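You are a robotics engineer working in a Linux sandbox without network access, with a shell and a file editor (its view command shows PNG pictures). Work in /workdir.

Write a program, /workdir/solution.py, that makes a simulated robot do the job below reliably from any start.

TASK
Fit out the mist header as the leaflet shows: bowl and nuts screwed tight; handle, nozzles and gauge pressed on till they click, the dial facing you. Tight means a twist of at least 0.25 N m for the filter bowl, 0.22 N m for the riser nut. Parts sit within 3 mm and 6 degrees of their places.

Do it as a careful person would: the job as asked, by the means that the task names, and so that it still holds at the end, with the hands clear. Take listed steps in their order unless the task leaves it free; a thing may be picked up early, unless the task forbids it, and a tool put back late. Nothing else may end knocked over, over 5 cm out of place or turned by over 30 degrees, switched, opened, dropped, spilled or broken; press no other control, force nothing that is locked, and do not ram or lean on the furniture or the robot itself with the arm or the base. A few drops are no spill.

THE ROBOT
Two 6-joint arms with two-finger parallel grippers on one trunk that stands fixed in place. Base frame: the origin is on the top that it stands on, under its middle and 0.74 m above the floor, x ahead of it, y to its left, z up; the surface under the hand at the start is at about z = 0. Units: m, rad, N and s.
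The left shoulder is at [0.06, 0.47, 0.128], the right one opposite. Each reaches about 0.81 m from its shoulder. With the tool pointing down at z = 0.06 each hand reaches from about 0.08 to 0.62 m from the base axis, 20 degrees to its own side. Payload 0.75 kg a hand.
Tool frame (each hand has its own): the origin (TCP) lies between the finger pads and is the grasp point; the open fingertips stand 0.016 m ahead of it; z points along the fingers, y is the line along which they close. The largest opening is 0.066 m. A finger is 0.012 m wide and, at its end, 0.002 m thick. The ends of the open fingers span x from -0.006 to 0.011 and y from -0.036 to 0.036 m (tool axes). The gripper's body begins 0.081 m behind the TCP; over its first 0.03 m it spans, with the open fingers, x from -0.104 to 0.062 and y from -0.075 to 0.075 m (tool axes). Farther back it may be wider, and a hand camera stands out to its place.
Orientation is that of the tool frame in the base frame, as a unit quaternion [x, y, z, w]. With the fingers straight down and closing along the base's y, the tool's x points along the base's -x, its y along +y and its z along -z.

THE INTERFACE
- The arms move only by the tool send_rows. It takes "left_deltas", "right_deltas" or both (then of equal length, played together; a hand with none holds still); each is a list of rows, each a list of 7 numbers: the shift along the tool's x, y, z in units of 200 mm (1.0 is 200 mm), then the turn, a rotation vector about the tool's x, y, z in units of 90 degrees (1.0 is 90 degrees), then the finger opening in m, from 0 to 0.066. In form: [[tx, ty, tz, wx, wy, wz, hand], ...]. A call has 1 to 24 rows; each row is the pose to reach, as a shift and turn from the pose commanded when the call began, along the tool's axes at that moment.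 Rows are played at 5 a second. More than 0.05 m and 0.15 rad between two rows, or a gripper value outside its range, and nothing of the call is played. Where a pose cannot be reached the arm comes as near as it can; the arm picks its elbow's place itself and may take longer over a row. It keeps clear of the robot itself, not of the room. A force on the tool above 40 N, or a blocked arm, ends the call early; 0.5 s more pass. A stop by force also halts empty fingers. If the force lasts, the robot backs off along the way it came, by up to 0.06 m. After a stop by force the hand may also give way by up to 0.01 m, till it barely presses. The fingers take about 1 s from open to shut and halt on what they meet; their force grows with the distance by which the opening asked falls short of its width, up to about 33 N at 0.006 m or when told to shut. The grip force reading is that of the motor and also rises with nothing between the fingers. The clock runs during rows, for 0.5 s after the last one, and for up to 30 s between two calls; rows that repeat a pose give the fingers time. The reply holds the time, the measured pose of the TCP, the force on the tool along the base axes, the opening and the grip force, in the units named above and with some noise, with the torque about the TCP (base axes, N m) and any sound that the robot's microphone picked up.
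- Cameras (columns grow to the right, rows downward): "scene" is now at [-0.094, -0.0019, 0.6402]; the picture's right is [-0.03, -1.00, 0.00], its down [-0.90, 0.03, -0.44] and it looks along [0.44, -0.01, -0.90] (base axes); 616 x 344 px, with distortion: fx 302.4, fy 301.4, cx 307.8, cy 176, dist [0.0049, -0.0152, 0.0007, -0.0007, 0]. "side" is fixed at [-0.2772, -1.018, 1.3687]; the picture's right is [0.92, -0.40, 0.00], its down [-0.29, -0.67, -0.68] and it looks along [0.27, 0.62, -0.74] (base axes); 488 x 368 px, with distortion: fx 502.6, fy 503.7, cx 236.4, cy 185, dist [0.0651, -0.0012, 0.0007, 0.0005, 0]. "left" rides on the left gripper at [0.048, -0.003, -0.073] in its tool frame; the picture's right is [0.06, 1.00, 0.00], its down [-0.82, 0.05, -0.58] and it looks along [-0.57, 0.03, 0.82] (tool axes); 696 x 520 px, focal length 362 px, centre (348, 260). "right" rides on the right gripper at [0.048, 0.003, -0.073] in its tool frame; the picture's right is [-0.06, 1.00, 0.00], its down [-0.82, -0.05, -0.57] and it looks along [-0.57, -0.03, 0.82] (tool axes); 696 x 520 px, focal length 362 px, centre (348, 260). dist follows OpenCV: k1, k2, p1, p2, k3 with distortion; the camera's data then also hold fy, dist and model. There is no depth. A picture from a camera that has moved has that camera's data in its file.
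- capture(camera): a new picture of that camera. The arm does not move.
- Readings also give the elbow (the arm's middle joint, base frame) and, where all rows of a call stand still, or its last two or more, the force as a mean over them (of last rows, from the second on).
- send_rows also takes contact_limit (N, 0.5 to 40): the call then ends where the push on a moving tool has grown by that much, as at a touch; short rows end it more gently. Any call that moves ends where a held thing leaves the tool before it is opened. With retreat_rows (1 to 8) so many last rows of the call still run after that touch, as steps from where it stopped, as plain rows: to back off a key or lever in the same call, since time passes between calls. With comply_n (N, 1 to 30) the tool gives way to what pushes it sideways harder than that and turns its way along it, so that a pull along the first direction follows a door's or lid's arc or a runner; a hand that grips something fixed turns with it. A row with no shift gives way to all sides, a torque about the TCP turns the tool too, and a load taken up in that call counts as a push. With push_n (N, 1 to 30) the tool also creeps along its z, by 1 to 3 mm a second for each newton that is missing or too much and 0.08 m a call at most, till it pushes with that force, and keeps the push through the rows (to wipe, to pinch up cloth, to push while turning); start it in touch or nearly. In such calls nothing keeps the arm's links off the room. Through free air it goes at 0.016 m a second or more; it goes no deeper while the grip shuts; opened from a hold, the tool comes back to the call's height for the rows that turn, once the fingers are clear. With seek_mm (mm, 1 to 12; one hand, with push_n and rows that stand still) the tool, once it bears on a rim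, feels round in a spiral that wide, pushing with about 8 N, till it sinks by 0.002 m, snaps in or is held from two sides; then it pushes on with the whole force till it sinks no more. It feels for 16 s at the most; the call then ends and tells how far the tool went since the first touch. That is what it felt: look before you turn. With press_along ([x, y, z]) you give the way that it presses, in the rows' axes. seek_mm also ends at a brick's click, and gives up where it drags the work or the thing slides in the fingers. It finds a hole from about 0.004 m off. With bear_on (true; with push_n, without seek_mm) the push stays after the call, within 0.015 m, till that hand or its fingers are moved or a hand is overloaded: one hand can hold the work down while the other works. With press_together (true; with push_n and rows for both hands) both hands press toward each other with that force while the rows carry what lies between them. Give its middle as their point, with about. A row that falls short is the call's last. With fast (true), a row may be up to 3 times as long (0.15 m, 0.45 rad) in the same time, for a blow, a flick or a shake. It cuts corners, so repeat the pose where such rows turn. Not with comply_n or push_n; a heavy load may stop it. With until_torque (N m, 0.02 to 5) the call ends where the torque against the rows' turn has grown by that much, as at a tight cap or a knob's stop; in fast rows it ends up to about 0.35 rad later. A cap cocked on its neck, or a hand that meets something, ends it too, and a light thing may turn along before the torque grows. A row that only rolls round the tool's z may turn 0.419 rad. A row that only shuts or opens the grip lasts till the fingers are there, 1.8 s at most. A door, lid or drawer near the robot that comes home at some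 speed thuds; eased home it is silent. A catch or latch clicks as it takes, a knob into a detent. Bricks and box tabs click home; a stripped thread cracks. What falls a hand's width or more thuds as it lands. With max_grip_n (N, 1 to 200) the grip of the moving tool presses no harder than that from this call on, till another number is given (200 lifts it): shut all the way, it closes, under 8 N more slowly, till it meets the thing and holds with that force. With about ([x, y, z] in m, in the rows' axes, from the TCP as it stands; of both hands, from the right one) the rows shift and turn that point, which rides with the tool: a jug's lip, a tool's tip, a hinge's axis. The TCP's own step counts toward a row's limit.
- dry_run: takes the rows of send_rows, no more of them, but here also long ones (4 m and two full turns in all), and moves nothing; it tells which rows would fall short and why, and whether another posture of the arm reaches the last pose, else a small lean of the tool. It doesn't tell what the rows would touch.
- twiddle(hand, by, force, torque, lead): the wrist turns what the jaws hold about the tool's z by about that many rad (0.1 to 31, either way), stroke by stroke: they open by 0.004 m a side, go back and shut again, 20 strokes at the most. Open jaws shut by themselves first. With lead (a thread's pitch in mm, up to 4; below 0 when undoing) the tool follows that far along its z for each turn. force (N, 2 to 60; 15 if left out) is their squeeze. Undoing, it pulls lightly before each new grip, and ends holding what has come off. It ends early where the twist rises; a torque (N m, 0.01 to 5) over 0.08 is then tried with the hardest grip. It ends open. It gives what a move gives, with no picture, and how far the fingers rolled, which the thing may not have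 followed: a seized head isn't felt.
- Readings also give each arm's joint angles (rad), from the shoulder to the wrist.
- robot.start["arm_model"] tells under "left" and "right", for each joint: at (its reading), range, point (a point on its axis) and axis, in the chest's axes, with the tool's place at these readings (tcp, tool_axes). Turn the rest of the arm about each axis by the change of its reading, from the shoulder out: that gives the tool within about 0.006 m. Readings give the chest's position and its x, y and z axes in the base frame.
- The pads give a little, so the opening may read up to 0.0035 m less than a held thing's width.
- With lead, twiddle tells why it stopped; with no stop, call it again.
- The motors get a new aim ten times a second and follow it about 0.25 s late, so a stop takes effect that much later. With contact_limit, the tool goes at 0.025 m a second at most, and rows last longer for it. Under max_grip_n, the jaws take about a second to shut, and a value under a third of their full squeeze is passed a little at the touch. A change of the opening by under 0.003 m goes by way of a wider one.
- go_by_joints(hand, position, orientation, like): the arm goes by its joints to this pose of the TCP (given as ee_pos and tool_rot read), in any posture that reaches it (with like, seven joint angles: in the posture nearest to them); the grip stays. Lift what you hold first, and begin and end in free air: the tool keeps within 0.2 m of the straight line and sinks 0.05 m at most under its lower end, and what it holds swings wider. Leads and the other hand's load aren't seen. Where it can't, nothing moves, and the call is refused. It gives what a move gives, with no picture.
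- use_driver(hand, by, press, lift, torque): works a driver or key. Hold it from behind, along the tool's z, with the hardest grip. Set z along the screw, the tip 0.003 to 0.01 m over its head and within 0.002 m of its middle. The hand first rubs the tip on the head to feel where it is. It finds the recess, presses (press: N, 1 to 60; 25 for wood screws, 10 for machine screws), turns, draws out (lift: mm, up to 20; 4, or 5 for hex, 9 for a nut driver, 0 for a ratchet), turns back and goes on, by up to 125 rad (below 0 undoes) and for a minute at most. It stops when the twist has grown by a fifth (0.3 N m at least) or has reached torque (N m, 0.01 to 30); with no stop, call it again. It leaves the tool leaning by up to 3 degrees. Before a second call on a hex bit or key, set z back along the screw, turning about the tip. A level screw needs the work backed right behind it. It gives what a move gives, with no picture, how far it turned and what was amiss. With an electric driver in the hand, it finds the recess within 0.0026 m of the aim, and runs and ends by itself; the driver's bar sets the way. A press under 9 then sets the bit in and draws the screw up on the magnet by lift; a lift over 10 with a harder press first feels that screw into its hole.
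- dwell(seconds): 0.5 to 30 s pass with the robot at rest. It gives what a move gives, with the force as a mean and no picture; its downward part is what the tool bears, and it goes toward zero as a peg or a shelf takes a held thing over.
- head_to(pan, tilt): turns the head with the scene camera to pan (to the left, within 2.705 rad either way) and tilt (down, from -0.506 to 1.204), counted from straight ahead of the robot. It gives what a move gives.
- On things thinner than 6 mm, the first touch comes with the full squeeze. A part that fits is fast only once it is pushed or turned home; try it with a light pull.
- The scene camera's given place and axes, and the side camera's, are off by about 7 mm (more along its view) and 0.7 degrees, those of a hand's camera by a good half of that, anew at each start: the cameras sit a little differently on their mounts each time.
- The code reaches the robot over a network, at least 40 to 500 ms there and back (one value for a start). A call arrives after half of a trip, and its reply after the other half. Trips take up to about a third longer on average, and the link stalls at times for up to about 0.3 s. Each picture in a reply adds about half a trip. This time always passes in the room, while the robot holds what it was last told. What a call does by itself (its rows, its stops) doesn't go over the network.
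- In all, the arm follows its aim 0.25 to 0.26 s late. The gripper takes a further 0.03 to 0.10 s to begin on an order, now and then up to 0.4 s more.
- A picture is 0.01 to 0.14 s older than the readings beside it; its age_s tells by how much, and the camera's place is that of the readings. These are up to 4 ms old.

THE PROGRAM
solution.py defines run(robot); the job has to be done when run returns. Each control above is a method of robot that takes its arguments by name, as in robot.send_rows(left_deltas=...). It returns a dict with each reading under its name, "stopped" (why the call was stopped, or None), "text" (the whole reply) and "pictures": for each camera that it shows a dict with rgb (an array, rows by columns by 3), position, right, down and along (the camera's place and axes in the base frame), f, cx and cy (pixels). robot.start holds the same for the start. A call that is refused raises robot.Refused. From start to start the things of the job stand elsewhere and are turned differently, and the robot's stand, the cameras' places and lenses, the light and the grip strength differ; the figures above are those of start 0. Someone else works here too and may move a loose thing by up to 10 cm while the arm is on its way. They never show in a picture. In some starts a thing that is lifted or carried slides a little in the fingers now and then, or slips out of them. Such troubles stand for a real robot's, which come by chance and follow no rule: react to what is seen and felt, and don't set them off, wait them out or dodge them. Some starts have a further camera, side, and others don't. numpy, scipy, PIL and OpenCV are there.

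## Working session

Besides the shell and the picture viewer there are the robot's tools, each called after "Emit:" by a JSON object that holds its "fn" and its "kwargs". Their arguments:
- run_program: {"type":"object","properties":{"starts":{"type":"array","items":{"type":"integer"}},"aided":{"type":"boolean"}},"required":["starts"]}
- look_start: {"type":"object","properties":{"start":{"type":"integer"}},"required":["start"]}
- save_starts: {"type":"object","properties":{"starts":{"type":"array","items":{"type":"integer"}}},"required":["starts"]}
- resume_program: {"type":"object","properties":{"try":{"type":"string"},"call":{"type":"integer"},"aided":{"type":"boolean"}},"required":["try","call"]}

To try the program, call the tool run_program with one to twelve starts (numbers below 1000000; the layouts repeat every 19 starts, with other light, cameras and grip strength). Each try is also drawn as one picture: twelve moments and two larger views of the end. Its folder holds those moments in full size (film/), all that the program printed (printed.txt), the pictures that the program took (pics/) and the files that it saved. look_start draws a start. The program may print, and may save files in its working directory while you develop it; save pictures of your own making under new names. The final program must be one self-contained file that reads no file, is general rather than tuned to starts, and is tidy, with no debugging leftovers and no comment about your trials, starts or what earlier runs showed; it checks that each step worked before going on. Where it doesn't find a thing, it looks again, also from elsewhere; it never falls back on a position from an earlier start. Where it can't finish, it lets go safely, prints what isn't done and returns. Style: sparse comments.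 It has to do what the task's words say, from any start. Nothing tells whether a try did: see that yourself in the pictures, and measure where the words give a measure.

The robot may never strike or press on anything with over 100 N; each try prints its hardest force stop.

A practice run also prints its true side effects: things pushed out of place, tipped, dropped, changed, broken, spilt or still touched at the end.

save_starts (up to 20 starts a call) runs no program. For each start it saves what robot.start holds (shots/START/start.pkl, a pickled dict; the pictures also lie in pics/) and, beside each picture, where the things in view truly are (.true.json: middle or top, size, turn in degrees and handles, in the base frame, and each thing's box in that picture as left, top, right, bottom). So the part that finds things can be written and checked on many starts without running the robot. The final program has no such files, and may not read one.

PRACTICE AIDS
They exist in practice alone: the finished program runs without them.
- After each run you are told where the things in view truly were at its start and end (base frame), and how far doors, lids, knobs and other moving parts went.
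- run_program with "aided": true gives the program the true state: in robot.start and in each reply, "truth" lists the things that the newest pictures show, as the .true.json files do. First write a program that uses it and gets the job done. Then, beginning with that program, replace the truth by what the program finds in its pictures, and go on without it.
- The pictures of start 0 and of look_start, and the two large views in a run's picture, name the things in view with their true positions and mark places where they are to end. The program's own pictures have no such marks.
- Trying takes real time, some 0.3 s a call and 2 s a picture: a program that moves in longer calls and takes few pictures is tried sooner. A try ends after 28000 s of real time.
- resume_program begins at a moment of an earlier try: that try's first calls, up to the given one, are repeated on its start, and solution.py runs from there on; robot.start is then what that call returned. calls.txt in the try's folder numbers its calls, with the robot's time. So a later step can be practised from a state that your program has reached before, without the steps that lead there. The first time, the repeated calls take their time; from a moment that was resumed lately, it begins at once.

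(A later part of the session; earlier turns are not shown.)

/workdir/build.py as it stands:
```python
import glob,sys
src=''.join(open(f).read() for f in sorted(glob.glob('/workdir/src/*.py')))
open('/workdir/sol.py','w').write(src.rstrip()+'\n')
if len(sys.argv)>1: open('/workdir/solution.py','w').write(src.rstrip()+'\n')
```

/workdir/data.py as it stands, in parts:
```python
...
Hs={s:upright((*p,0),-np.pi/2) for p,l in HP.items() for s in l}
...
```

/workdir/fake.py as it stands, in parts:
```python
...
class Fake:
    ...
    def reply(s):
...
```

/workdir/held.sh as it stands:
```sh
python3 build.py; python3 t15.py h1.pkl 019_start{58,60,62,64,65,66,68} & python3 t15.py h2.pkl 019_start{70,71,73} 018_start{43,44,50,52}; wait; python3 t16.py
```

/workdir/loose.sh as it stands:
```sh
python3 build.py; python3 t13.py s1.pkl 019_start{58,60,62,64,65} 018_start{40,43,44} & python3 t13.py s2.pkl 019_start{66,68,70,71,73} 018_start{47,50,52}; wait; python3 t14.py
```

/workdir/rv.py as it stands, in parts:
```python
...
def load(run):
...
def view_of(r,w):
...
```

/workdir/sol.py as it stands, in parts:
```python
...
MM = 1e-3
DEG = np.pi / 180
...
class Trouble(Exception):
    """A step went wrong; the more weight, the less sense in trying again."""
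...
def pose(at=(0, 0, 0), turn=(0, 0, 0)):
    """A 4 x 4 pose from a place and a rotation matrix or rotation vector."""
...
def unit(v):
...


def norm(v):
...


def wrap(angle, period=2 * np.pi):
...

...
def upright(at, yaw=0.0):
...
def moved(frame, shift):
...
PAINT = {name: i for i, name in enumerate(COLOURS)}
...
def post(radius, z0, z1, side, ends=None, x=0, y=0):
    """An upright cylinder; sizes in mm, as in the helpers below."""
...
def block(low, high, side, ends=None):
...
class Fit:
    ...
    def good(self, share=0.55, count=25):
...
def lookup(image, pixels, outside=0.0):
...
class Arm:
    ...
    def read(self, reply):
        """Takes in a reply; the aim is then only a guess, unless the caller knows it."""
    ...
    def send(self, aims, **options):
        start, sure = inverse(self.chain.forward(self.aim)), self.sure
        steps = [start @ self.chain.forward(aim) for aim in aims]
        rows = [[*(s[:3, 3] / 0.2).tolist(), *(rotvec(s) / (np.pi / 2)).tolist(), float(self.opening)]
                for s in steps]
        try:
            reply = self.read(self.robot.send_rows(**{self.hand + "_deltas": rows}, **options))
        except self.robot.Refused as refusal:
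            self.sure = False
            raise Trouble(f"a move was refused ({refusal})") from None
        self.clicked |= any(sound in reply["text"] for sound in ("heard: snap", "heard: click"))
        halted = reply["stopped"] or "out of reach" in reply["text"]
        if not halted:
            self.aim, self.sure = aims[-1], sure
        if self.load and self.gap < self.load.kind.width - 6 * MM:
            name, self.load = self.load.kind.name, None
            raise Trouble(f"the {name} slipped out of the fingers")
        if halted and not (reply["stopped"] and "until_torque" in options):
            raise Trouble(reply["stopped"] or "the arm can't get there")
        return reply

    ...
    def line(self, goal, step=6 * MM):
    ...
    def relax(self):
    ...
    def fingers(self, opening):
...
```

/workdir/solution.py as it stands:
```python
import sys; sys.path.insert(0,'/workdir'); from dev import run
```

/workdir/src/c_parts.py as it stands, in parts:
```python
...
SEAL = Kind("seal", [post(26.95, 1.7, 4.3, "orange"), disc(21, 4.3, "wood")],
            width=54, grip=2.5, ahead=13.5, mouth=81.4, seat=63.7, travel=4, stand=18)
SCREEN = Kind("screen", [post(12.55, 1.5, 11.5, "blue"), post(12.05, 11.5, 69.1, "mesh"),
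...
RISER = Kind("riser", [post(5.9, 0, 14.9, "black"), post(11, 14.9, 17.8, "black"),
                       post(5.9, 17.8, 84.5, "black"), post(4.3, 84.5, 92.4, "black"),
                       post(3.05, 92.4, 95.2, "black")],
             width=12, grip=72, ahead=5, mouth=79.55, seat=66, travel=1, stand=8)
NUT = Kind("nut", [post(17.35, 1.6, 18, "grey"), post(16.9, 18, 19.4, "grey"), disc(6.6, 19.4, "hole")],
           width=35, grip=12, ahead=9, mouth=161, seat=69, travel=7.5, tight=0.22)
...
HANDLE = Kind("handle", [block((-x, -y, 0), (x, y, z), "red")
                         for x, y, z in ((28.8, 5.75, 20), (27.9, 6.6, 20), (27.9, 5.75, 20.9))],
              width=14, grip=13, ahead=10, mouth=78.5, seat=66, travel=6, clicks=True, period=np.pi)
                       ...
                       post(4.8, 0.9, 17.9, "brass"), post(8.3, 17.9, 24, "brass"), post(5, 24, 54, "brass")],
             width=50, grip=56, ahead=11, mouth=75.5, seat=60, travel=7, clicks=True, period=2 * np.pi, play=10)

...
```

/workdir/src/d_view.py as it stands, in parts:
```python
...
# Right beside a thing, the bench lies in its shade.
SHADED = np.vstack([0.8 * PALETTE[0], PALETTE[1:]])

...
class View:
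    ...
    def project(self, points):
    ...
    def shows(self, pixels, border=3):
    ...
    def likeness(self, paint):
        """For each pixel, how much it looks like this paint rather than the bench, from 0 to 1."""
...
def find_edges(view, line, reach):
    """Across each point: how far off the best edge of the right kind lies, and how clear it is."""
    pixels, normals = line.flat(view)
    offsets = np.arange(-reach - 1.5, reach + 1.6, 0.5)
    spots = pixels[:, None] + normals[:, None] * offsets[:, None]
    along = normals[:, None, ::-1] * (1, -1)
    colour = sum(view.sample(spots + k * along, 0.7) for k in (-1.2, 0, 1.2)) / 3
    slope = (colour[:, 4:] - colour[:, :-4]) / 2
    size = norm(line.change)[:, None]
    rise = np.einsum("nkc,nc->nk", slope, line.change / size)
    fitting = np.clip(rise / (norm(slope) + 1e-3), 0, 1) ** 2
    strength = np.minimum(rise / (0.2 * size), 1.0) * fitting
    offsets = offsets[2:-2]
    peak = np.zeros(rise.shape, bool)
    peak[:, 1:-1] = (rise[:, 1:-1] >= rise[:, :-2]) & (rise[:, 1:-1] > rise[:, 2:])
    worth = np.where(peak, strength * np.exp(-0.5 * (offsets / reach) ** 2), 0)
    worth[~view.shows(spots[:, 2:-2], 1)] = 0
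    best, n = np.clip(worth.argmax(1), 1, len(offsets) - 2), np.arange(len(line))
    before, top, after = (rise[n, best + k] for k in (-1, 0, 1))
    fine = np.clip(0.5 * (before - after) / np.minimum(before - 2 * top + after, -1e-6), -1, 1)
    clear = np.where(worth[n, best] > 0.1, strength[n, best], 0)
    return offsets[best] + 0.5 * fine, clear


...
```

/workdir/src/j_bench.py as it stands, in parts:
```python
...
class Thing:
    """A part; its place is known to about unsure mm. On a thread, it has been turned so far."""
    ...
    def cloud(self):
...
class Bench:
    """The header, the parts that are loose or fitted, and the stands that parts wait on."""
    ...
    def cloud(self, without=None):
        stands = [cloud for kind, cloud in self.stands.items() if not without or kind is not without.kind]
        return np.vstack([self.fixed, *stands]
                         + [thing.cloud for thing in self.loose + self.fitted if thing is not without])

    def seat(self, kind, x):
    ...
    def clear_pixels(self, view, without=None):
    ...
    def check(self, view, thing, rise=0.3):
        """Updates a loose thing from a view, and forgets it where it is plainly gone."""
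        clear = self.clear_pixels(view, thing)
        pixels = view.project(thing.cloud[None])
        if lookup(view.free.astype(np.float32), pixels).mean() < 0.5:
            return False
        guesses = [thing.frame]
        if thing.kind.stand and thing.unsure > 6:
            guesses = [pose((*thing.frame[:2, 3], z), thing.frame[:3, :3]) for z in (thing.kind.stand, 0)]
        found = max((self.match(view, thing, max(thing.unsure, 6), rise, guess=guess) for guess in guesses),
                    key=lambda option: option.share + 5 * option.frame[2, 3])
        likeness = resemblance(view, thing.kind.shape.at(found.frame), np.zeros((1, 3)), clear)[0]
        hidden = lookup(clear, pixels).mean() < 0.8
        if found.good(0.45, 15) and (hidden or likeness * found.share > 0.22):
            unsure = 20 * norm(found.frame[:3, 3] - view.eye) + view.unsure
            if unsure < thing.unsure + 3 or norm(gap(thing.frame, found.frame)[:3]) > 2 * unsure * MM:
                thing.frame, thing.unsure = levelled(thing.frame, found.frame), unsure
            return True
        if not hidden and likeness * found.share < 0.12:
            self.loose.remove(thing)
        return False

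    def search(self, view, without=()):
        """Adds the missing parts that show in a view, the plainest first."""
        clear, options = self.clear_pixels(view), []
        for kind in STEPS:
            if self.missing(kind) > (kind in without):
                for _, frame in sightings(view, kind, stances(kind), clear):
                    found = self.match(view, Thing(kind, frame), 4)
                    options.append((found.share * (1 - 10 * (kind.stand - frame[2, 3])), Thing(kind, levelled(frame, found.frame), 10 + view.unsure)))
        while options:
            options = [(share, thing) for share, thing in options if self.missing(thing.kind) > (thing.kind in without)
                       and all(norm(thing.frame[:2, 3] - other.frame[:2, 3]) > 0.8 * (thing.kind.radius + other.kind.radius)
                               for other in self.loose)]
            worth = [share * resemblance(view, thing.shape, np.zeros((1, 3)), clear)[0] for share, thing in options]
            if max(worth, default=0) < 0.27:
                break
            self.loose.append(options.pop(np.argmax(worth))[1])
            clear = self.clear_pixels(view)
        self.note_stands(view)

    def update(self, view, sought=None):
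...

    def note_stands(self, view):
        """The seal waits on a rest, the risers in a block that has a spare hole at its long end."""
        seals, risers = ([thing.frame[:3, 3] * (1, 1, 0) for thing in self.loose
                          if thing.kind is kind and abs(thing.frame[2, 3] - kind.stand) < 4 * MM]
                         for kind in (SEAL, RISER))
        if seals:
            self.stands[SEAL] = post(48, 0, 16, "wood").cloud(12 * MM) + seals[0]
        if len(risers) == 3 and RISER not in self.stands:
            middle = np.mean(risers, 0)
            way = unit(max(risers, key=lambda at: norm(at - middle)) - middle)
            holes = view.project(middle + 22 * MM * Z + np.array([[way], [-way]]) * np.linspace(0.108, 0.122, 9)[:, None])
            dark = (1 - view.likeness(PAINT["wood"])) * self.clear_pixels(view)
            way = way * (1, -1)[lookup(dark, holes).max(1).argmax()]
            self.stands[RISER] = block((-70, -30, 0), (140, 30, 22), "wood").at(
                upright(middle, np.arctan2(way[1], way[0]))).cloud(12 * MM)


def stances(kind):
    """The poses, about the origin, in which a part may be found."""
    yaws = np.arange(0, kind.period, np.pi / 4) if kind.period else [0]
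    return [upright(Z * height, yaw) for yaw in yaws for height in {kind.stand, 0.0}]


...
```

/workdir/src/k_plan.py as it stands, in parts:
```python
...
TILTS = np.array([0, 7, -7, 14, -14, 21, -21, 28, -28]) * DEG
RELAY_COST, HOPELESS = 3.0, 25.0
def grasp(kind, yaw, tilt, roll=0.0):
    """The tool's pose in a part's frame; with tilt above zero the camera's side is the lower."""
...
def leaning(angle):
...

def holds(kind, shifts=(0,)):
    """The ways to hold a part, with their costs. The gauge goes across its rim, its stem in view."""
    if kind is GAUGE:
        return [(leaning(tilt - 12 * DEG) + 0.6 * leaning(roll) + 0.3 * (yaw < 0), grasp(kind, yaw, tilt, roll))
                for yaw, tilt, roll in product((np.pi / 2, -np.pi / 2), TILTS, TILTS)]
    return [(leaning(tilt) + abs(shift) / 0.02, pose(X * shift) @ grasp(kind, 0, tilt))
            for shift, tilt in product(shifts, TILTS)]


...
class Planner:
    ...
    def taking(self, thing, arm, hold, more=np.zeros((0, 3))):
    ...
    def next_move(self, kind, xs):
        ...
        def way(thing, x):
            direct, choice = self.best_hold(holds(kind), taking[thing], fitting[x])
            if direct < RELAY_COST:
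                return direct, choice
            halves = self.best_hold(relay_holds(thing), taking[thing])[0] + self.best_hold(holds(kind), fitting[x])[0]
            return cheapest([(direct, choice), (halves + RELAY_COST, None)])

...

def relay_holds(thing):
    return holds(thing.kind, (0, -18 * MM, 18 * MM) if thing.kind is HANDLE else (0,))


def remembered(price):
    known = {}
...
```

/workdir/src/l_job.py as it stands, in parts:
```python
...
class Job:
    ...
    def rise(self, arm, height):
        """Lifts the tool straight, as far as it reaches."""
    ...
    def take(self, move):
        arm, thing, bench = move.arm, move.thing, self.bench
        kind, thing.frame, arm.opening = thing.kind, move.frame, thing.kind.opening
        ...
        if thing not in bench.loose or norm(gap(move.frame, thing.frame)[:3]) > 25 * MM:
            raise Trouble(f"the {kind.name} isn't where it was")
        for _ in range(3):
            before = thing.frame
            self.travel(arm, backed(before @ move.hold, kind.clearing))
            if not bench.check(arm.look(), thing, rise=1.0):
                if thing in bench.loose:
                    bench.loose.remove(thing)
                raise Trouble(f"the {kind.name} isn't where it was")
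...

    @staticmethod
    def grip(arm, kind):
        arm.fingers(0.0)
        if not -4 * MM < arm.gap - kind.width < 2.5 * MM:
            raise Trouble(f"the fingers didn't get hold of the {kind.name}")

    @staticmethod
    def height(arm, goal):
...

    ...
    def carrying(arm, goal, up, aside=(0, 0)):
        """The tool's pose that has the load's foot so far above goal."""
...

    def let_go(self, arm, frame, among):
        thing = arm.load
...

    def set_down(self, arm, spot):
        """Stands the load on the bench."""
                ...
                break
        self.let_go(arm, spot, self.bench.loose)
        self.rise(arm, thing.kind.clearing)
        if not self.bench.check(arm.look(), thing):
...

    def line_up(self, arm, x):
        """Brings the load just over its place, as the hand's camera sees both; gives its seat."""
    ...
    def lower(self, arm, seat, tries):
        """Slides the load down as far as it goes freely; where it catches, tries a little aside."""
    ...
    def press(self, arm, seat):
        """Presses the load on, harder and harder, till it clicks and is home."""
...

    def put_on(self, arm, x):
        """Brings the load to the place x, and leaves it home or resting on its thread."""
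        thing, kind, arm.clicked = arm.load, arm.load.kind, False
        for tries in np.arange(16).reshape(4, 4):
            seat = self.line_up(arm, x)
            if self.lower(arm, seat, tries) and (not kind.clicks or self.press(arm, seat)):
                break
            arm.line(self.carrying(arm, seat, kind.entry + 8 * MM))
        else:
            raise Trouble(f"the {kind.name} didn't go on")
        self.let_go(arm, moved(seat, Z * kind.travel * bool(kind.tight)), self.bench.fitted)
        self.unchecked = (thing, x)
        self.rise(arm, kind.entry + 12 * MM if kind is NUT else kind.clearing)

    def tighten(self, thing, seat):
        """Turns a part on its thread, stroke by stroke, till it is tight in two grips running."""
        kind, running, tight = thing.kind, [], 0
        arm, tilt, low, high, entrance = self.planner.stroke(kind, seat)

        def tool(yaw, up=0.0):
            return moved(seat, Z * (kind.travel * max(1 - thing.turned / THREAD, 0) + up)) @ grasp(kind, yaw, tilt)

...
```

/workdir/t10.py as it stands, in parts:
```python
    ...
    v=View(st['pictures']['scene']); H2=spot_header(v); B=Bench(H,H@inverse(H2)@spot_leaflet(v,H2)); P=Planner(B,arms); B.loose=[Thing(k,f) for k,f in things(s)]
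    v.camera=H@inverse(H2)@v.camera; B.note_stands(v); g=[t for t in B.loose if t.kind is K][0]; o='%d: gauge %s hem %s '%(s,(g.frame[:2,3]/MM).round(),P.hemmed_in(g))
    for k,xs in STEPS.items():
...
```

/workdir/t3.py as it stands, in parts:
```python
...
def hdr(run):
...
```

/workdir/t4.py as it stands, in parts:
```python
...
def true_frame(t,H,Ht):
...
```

```bash
cd /workdir && python3 - <<'E'
def sub(p,a,b):
    s=open(p).read(); assert a in s,(p,a); open(p,'w').write(s.replace(a,b))
sub('src/d_view.py','''    fitting = np.clip(rise / (norm(slope) + 1e-3), 0, 1) ** 2
''','''    lit = unit((line.change / size)[:, None] + np.outer((-1, 0, 1), (0.45, 0.1, 0)))
    fitting = np.clip(np.einsum("nkc,nlc->nkl", unit(slope), lit).max(-1), 0, 1) ** 2
''')
sub('src/d_view.py','0.8 * PALETTE[0]','0.88 * PALETTE[0]')
E
bash loose.sh | cut -c1-60; bash held.sh | grep -v "start50 [12]"
```

```text
seal pos 18 share [0.85 0.86 0.9  0.95] like [0.63 0.65 0.71
seal neg 3 share [0.05 0.14 0.16 0.16] like [-0.01 -0.01 -0.
screen pos 19 share [0.71 0.73 0.8  0.88] like [0.49 0.55 0.
screen neg 3 share [0.03 0.04 0.04 0.04] like [-0.03 -0.01 -
bowl pos 19 share [0.64 0.64 0.65 0.73] like [0.52 0.54 0.61
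bowl neg 3 share [0.05 0.08 0.09 0.09] like [-0.03 -0.01 -0.
riser pos 45 share [0.94 0.95 0.96 1.  ] like [0.68 0.7  0.7
riser neg 30 share [0.12 0.22 0.38 0.55] like [0.   0.04 0.1
nut pos 45 share [0.41 0.47 0.57 0.78] like [0.72 0.74 0.77 
nut neg 16 share [0.05 0.14 0.25 0.3 ] like [-0.    0.    0.
nozzle pos 52 share [0.66 0.72 0.8  0.93] like [0.6  0.65 0.
nozzle neg 29 share [0.   0.15 0.19 0.19] like [-0.    0.   
handle pos 26 share [0.53 0.53 0.55 0.88] like [0.69 0.69 0.
handle neg 3 share [0.   0.01 0.01 0.01] like [-0.  0.  0.  
gauge pos 29 share [0.76 0.76 0.77 0.85] like [0.56 0.58 0.6
gauge neg 5 share [0.02 0.08 0.1  0.11] like [-0.01 -0.   -0
seal    28 fail 0 share [0.66 0.72 0.92] xy rms 0.62 max 1.1 z 0.0+-0.3 tilt rms 0.5 max 0.7
screen  27 fail 0 share [0.83 0.85 0.89] xy rms 0.42 max 0.7 z 0.4+-0.4 tilt rms 0.3 max 0.6
bowl    24 fail 0 share [0.65 0.72 0.77] xy rms 0.85 max 1.2 z -0.1+-0.4 tilt rms 0.4 max 0.7
riser   72 fail 0 share [0.8  0.85 0.89] xy rms 0.55 max 1.1 z 0.4+-0.6 tilt rms 0.4 max 0.9
nut     51 fail 0 share [0.62 0.65 0.72] xy rms 0.77 max 2.1 z 0.9+-0.5 tilt rms 0.5 max 0.9
nozzle  33 fail 0 share [0.78 0.94 0.99] xy rms 0.72 max 1.2 z 0.1+-0.5 tilt rms 0.4 max 0.9
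handle  27 fail 0 share [0.81 0.85 0.9 ] xy rms 0.87 max 1.3 z 0.8+-0.6 tilt rms 0.4 max 1.1
gauge   42 fail 0 share [0.65 0.68 0.88] xy rms 1.12 max 2.2 z 0.4+-0.8 tilt rms 2.2 max 5.6
start68 538 nut  True 0.41/63 0.89/133 [ 1.   0.1  2.  -0.4  3.2  0. ] tilt 3.0 true 3 [-0.  -0.1  1.2]
start70 379 nut  True 0.21/27 0.83/114 [ 2.7 -0.2  4.5  0.1  0.7 -0. ] tilt 0.8 true 1 [-0.1 -0.1  0.3]
start73 48 seal * True 0.44/139 0.78/243 [-3.2  0.   0.1 -0.3 -1.2 -0. ] tilt 1.3 true 1 
start44 47 handle * True 0.55/80 0.92/136 [ 3.3 -0.  -0.9 -0.2  0.4 -0.3] tilt 0.2 true 0 
start50 47 handle * True 0.55/81 0.93/141 [ 2.7 -0.1 -0.4 -0.3  1.1 -0.2] tilt 1.1 true 0 
start50 82 gauge  True 0.05/13 0.90/226 [-3.8 -0.9 -5.8  1.  -3.3  0.1] tilt 2.4 true 2 [0.1 0.2 0.5]
```

```bash
cd /workdir && python3 - <<'E'
def sub(p,a,b):
    s=open(p).read(); assert a in s,(p,a); open(p,'w').write(s.replace(a,b))
sub('src/c_parts.py','ahead=13.5, mouth=81.4, seat=63.7, travel=4,','ahead=8.5, mouth=81.4, seat=63.7, travel=9,')
sub('src/c_parts.py','grip=56, ahead=11,','grip=56, ahead=9,')
sub('src/j_bench.py','''        stands = [cloud for kind, cloud in self.stands.items() if not without or kind is not without.kind]
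        return np.vstack([self.fixed, *stands]
                         + [thing.cloud for thing in self.loose + self.fitted if thing is not without])
''','''        things = [thing.cloud for thing in self.loose + self.fitted if thing is not without]
        return np.vstack([self.fixed, *self.stands.values(), *things])
''')
sub('src/j_bench.py','''        if found.good(0.45, 15) and (hidden or likeness * found.share > 0.22):''','''        if found.good(0.25, 12) and likeness > 0.4 or hidden and found.good(0.55, 15):''')
sub('src/j_bench.py','''        if not hidden and likeness * found.share < 0.12:''','''        if not hidden and likeness < 0.3:''')
s=open('src/j_bench.py').read(); a=s.index('    def note_stands'); b=s.index('def stances')
s=s[:a]+'''    def on_stand(self, kind):
        return [thing.frame[:3, 3] * (1, 1, 0) for thing in self.loose
                if thing.kind is kind and abs(thing.frame[2, 3] - kind.stand) < 4 * MM]

    def note_rest(self, view):
        """The seal waits on two rails; which way they run shows through it from close by."""
        for at in self.on_stand(SEAL):
            rest = post(52, 0, 6, "wood").at(upright(at))
            run = np.arange(-18, 18.1, 0.5) * MM
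            patch = np.stack(np.meshgrid(run, run, [0.0], indexing="ij"), -1)[:, :, 0]
            pixels = view.project(at + SEAL.stand * Z + patch)
            if norm(at - view.eye) < 0.3 and view.shows(pixels).all():
                across = np.dot((1, 1j), np.gradient(lookup(view.tones[..., 0], pixels)).reshape(2, -1))
                doubled = across[norm(patch).ravel() < 17 * MM] ** 2
                width = 21 if abs(doubled.sum()) > 0.4 * abs(doubled).sum() else 42
                rest += block((-width, -42, 0), (width, 42, 18), "wood").at(upright(at, np.angle(doubled.sum()) / 2))
            elif SEAL in self.stands and norm(self.stands[SEAL][:, :2].mean(0) - at[:2]) < 20 * MM:
                return
            self.stands[SEAL] = rest.cloud(7 * MM)

    def note_block(self, view):
        """The risers wait in a block that has a spare hole at its long end."""
        risers = self.on_stand(RISER)
        if len(risers) == 3 and RISER not in self.stands:
            middle = np.mean(risers, 0)
            way = unit(max(risers, key=lambda at: norm(at - middle)) - middle)
            holes = middle + 22 * MM * Z + np.array([[way], [-way]]) * np.linspace(0.108, 0.122, 9)[:, None]
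            dark = (1 - view.likeness(PAINT["wood"])) * self.clear_pixels(view)
            way = way * (1, -1)[lookup(dark, view.project(holes)).max(1).argmax()]
            self.stands[RISER] = block((-70, -30, 0), (140, 30, 22), "wood").at(
                upright(middle, np.arctan2(way[1], way[0]))).cloud(12 * MM)


'''+s[b:]
s=s.replace("        self.note_stands(view)\n","        self.note_rest(view)\n        self.note_block(view)\n")
s=s.replace("np.gradient(lookup(view.tones[..., 0], pixels)).reshape(2, -1)","np.reshape(np.gradient(lookup(view.tones[..., 0], pixels)), (2, -1))")
open('src/j_bench.py','w').write(s)
sub('src/k_plan.py','''def holds(kind, shifts=(0,)):''','''def holds(kind, in_relay=False):''')
sub('src/k_plan.py','''    return [(leaning(tilt) + abs(shift) / 0.02, pose(X * shift) @ grasp(kind, 0, tilt))
            for shift, tilt in product(shifts, TILTS)]''','''    shifts = [(0.0, 0 * Z)]
    if kind is SEAL:
        shifts += [(1.8, 5 * MM * Z)]
    if kind is HANDLE and in_relay:
        shifts += [(0.9, 18 * MM * X), (0.9, -18 * MM * X)]
    return [(cost + leaning(tilt), pose(shift) @ grasp(kind, 0, tilt))
            for (cost, shift), tilt in product(shifts, TILTS)]''')
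sub('src/k_plan.py','''def relay_holds(thing):
    return holds(thing.kind, (0, -18 * MM, 18 * MM) if thing.kind is HANDLE else (0,))


''','')
sub('src/k_plan.py','relay_holds(thing)','holds(thing.kind, True)')
sub('src/l_job.py','''            raise Trouble(f"the {kind.name} isn't where it was")
        for _ in range(3):
''','''            raise Trouble(f"the {kind.name} isn't where it was")
        cost, frame = self.planner.taking(thing, arm, move.hold)
        if cost > HOPELESS:
            raise Trouble(f"there is no room to take the {kind.name} this way")
        thing.frame = frame
        for _ in range(3):
''')
s=open('src/l_job.py').read(); a=s.index('    def let_go'); b=s.index('    def set_down')
s=s[:a]+'''    @staticmethod
    def let_go(arm):
        thing, arm.load = arm.load, None
        arm.relax()
        arm.fingers(thing.kind.opening)

'''+s[b:]
s=s.replace('''        self.let_go(arm, spot, self.bench.loose)
''','''        thing.frame, thing.unsure = spot, 3.0
        self.bench.loose.append(thing)
        self.let_go(arm)
''')
a=s.index('    def put_on'); b=s.index('    def tighten')
s=s[:a]+'''    def put_on(self, arm, x):
        """Leaves the load at the place x, home or resting on its thread. One that slips may land there too."""
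        thing, kind, arm.clicked = arm.load, arm.load.kind, False
        try:
            for tries in np.arange(16).reshape(4, 4):
                seat = self.line_up(arm, x)
                if self.lower(arm, seat, tries) and (not kind.clicks or self.press(arm, seat)):
                    self.let_go(arm)
                    break
                arm.line(self.carrying(arm, seat, kind.entry + 8 * MM))
            else:
                raise Trouble(f"the {kind.name} didn't go on")
        finally:
            if not arm.load:
                thing.frame = moved(self.bench.seat(kind, x), Z * kind.travel * bool(kind.tight))
                self.bench.fitted.append(thing)
                self.unchecked = (thing, x)
        self.rise(arm, kind.entry + 12 * MM if kind is NUT else kind.clearing)

'''+s[b:]
open('src/l_job.py','w').write(s)
for f in ('t7.py','t10.py','plan1.py'):
    s=open(f).read().replace('B.note_stands(v)','B.note_rest(v); B.note_block(v)').replace('K.yaws','(0,)'); open(f,'w').write(s)
E
python3 build.py; cat > t17.py <<'E'
from t4 import *
for run in sys.argv[1:]:
    r,vs=load(run); H=hdr(run); Ht=Hs[int(run.split('start')[1])%19]; B=Bench(H,H@pose((0,.2,0))); o=run
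    for w in vs[:12]:
        tr=r['calls'][w['call']-1][2].get('truth') or []; s=[t for t in tr if t['name']=='filter seal' and abs(t['foot_top_z'][0]-.018)<.003]; rest=[t for t in tr if t['name']=='seal rest']
        if not(s and rest) or w['load']: continue
        v=view_of(r,w); t=Thing(SEAL,true_frame(s[0],H,Ht),8); B.loose=[t]; B.stands={}; B.check(v,t); B.note_rest(v)
        c=B.stands.get(SEAL,np.zeros((0,3))); c=c[c[:,2]>.017,:2]
        if len(c): e,V=np.linalg.eigh(np.cov(c.T)); o+=' | d%.2f err %.0f ratio %.1f'%(norm(t.frame[:3,3]-v.eye),wrap(np.arctan2(V[1,1],V[0,1])-rest[0]['yaw']*DEG,np.pi)/DEG,e[1]/e[0])
    print(o)
E
python3 t17.py 019_start{58,60,62,64,65,66,68,70,71,73} 017_start{2,3,13}; (python3 plan1.py 3 0 & python3 plan1.py 9 13; wait)
```

```text
019_start58 | d0.19 err 2 ratio 3.6 | d0.11 err 2 ratio 3.6
019_start60 | d0.19 err 1 ratio 3.6 | d0.11 err 1 ratio 3.6
019_start62 | d0.28 err -1 ratio 3.6 | d0.19 err -1 ratio 3.6 | d0.11 err -0 ratio 3.6
019_start64 | d0.19 err -1 ratio 3.6 | d0.11 err -1 ratio 3.6
019_start65 | d0.19 err -2 ratio 3.6
019_start66 | d0.19 err 1 ratio 3.6 | d0.11 err 3 ratio 3.6
019_start68 | d0.19 err 4 ratio 3.6 | d0.12 err 4 ratio 3.6
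019_start70 | d0.28 err -0 ratio 3.6 | d0.19 err 0 ratio 3.6 | d0.11 err -0 ratio 3.6
019_start71 | d0.19 err -2 ratio 3.6
019_start73 | d0.19 err 0 ratio 3.6 | d0.12 err 0 ratio 3.6
017_start2 | d0.19 err -3 ratio 3.6 | d0.11 err -3 ratio 3.6
017_start3 | d0.19 err 3 ratio 3.6 | d0.19 err 3 ratio 3.6 | d0.19 err 2 ratio 3.6 | d0.11 err 4 ratio 3.6
017_start13 | d0.19 err 0 ratio 3.6 | d0.19 err 0 ratio 3.6 | d0.10 err 1 ratio 3.6 | d0.19 err 1 ratio 3.6 | d0.09 err 0 ratio 3.6 | d0.19 err 0 ratio 3.6
3: sea:l-0 scr:l-0 bow:l-0(l0,5.9) ris:l7 ris:r14 ris:l14 nut:l7(l0,5.9) nut:r14(r14,2.9) nut:l21(l-14,1.1) noz:r14 noz:l14 noz:r-28 han:l-0 gau:l7  52
9: sea:l-0 scr:l-0 bow:l7(l7,5.9) ris:r-0 ris:r-0 ris:r14 nut:r-0(r0,5.8) nut:r-0(r0,5.8) nut:r14(r14,1.5) noz:r-0 noz:r-0 noz:r14 han:l21 gau:l21  54
0: sea:l-0 scr:l-0 bow:l-0(l0,5.9) ris:r-0 ris:l-0 ris:r7 nut:r-0(r0,5.8) nut:r7(r0,5.8) nut:r14(l0,5.9) noz:r-0 noz:r7 noz:l21 han:l-0 gau:l7  53
13: sea:l-0 scr:l-0 bow:l-0(l0,5.9) ris:l-0 ris:r7 ris:l7 nut:r7(r7,4.1) nut:r28(l-7,1.2) nut:r-0>R(276,8) nut:l-0(l0,5.8) noz:l-0 noz:r7 noz:l7 han:l-7 gau:l12!3>R(204,296) gau:l7  67
```

```bash
cd /workdir && python3 - <<'E'
def sub(p,a,b):
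    s=open(p).read(); assert a in s,(p,a); open(p,'w').write(s.replace(a,b))
sub('src/i_arm.py','''        if self.load and self.gap < self.load.kind.width - 6 * MM:''','''        if self.load and (self.gap < self.load.kind.width - 6 * MM or "left the tool" in reply["text"]):''')
E
python3 build.py; python3 -m pyflakes sol.py 2>/dev/null; rm -rf runs/01[0-5]_*
```

```text
(no output)
```

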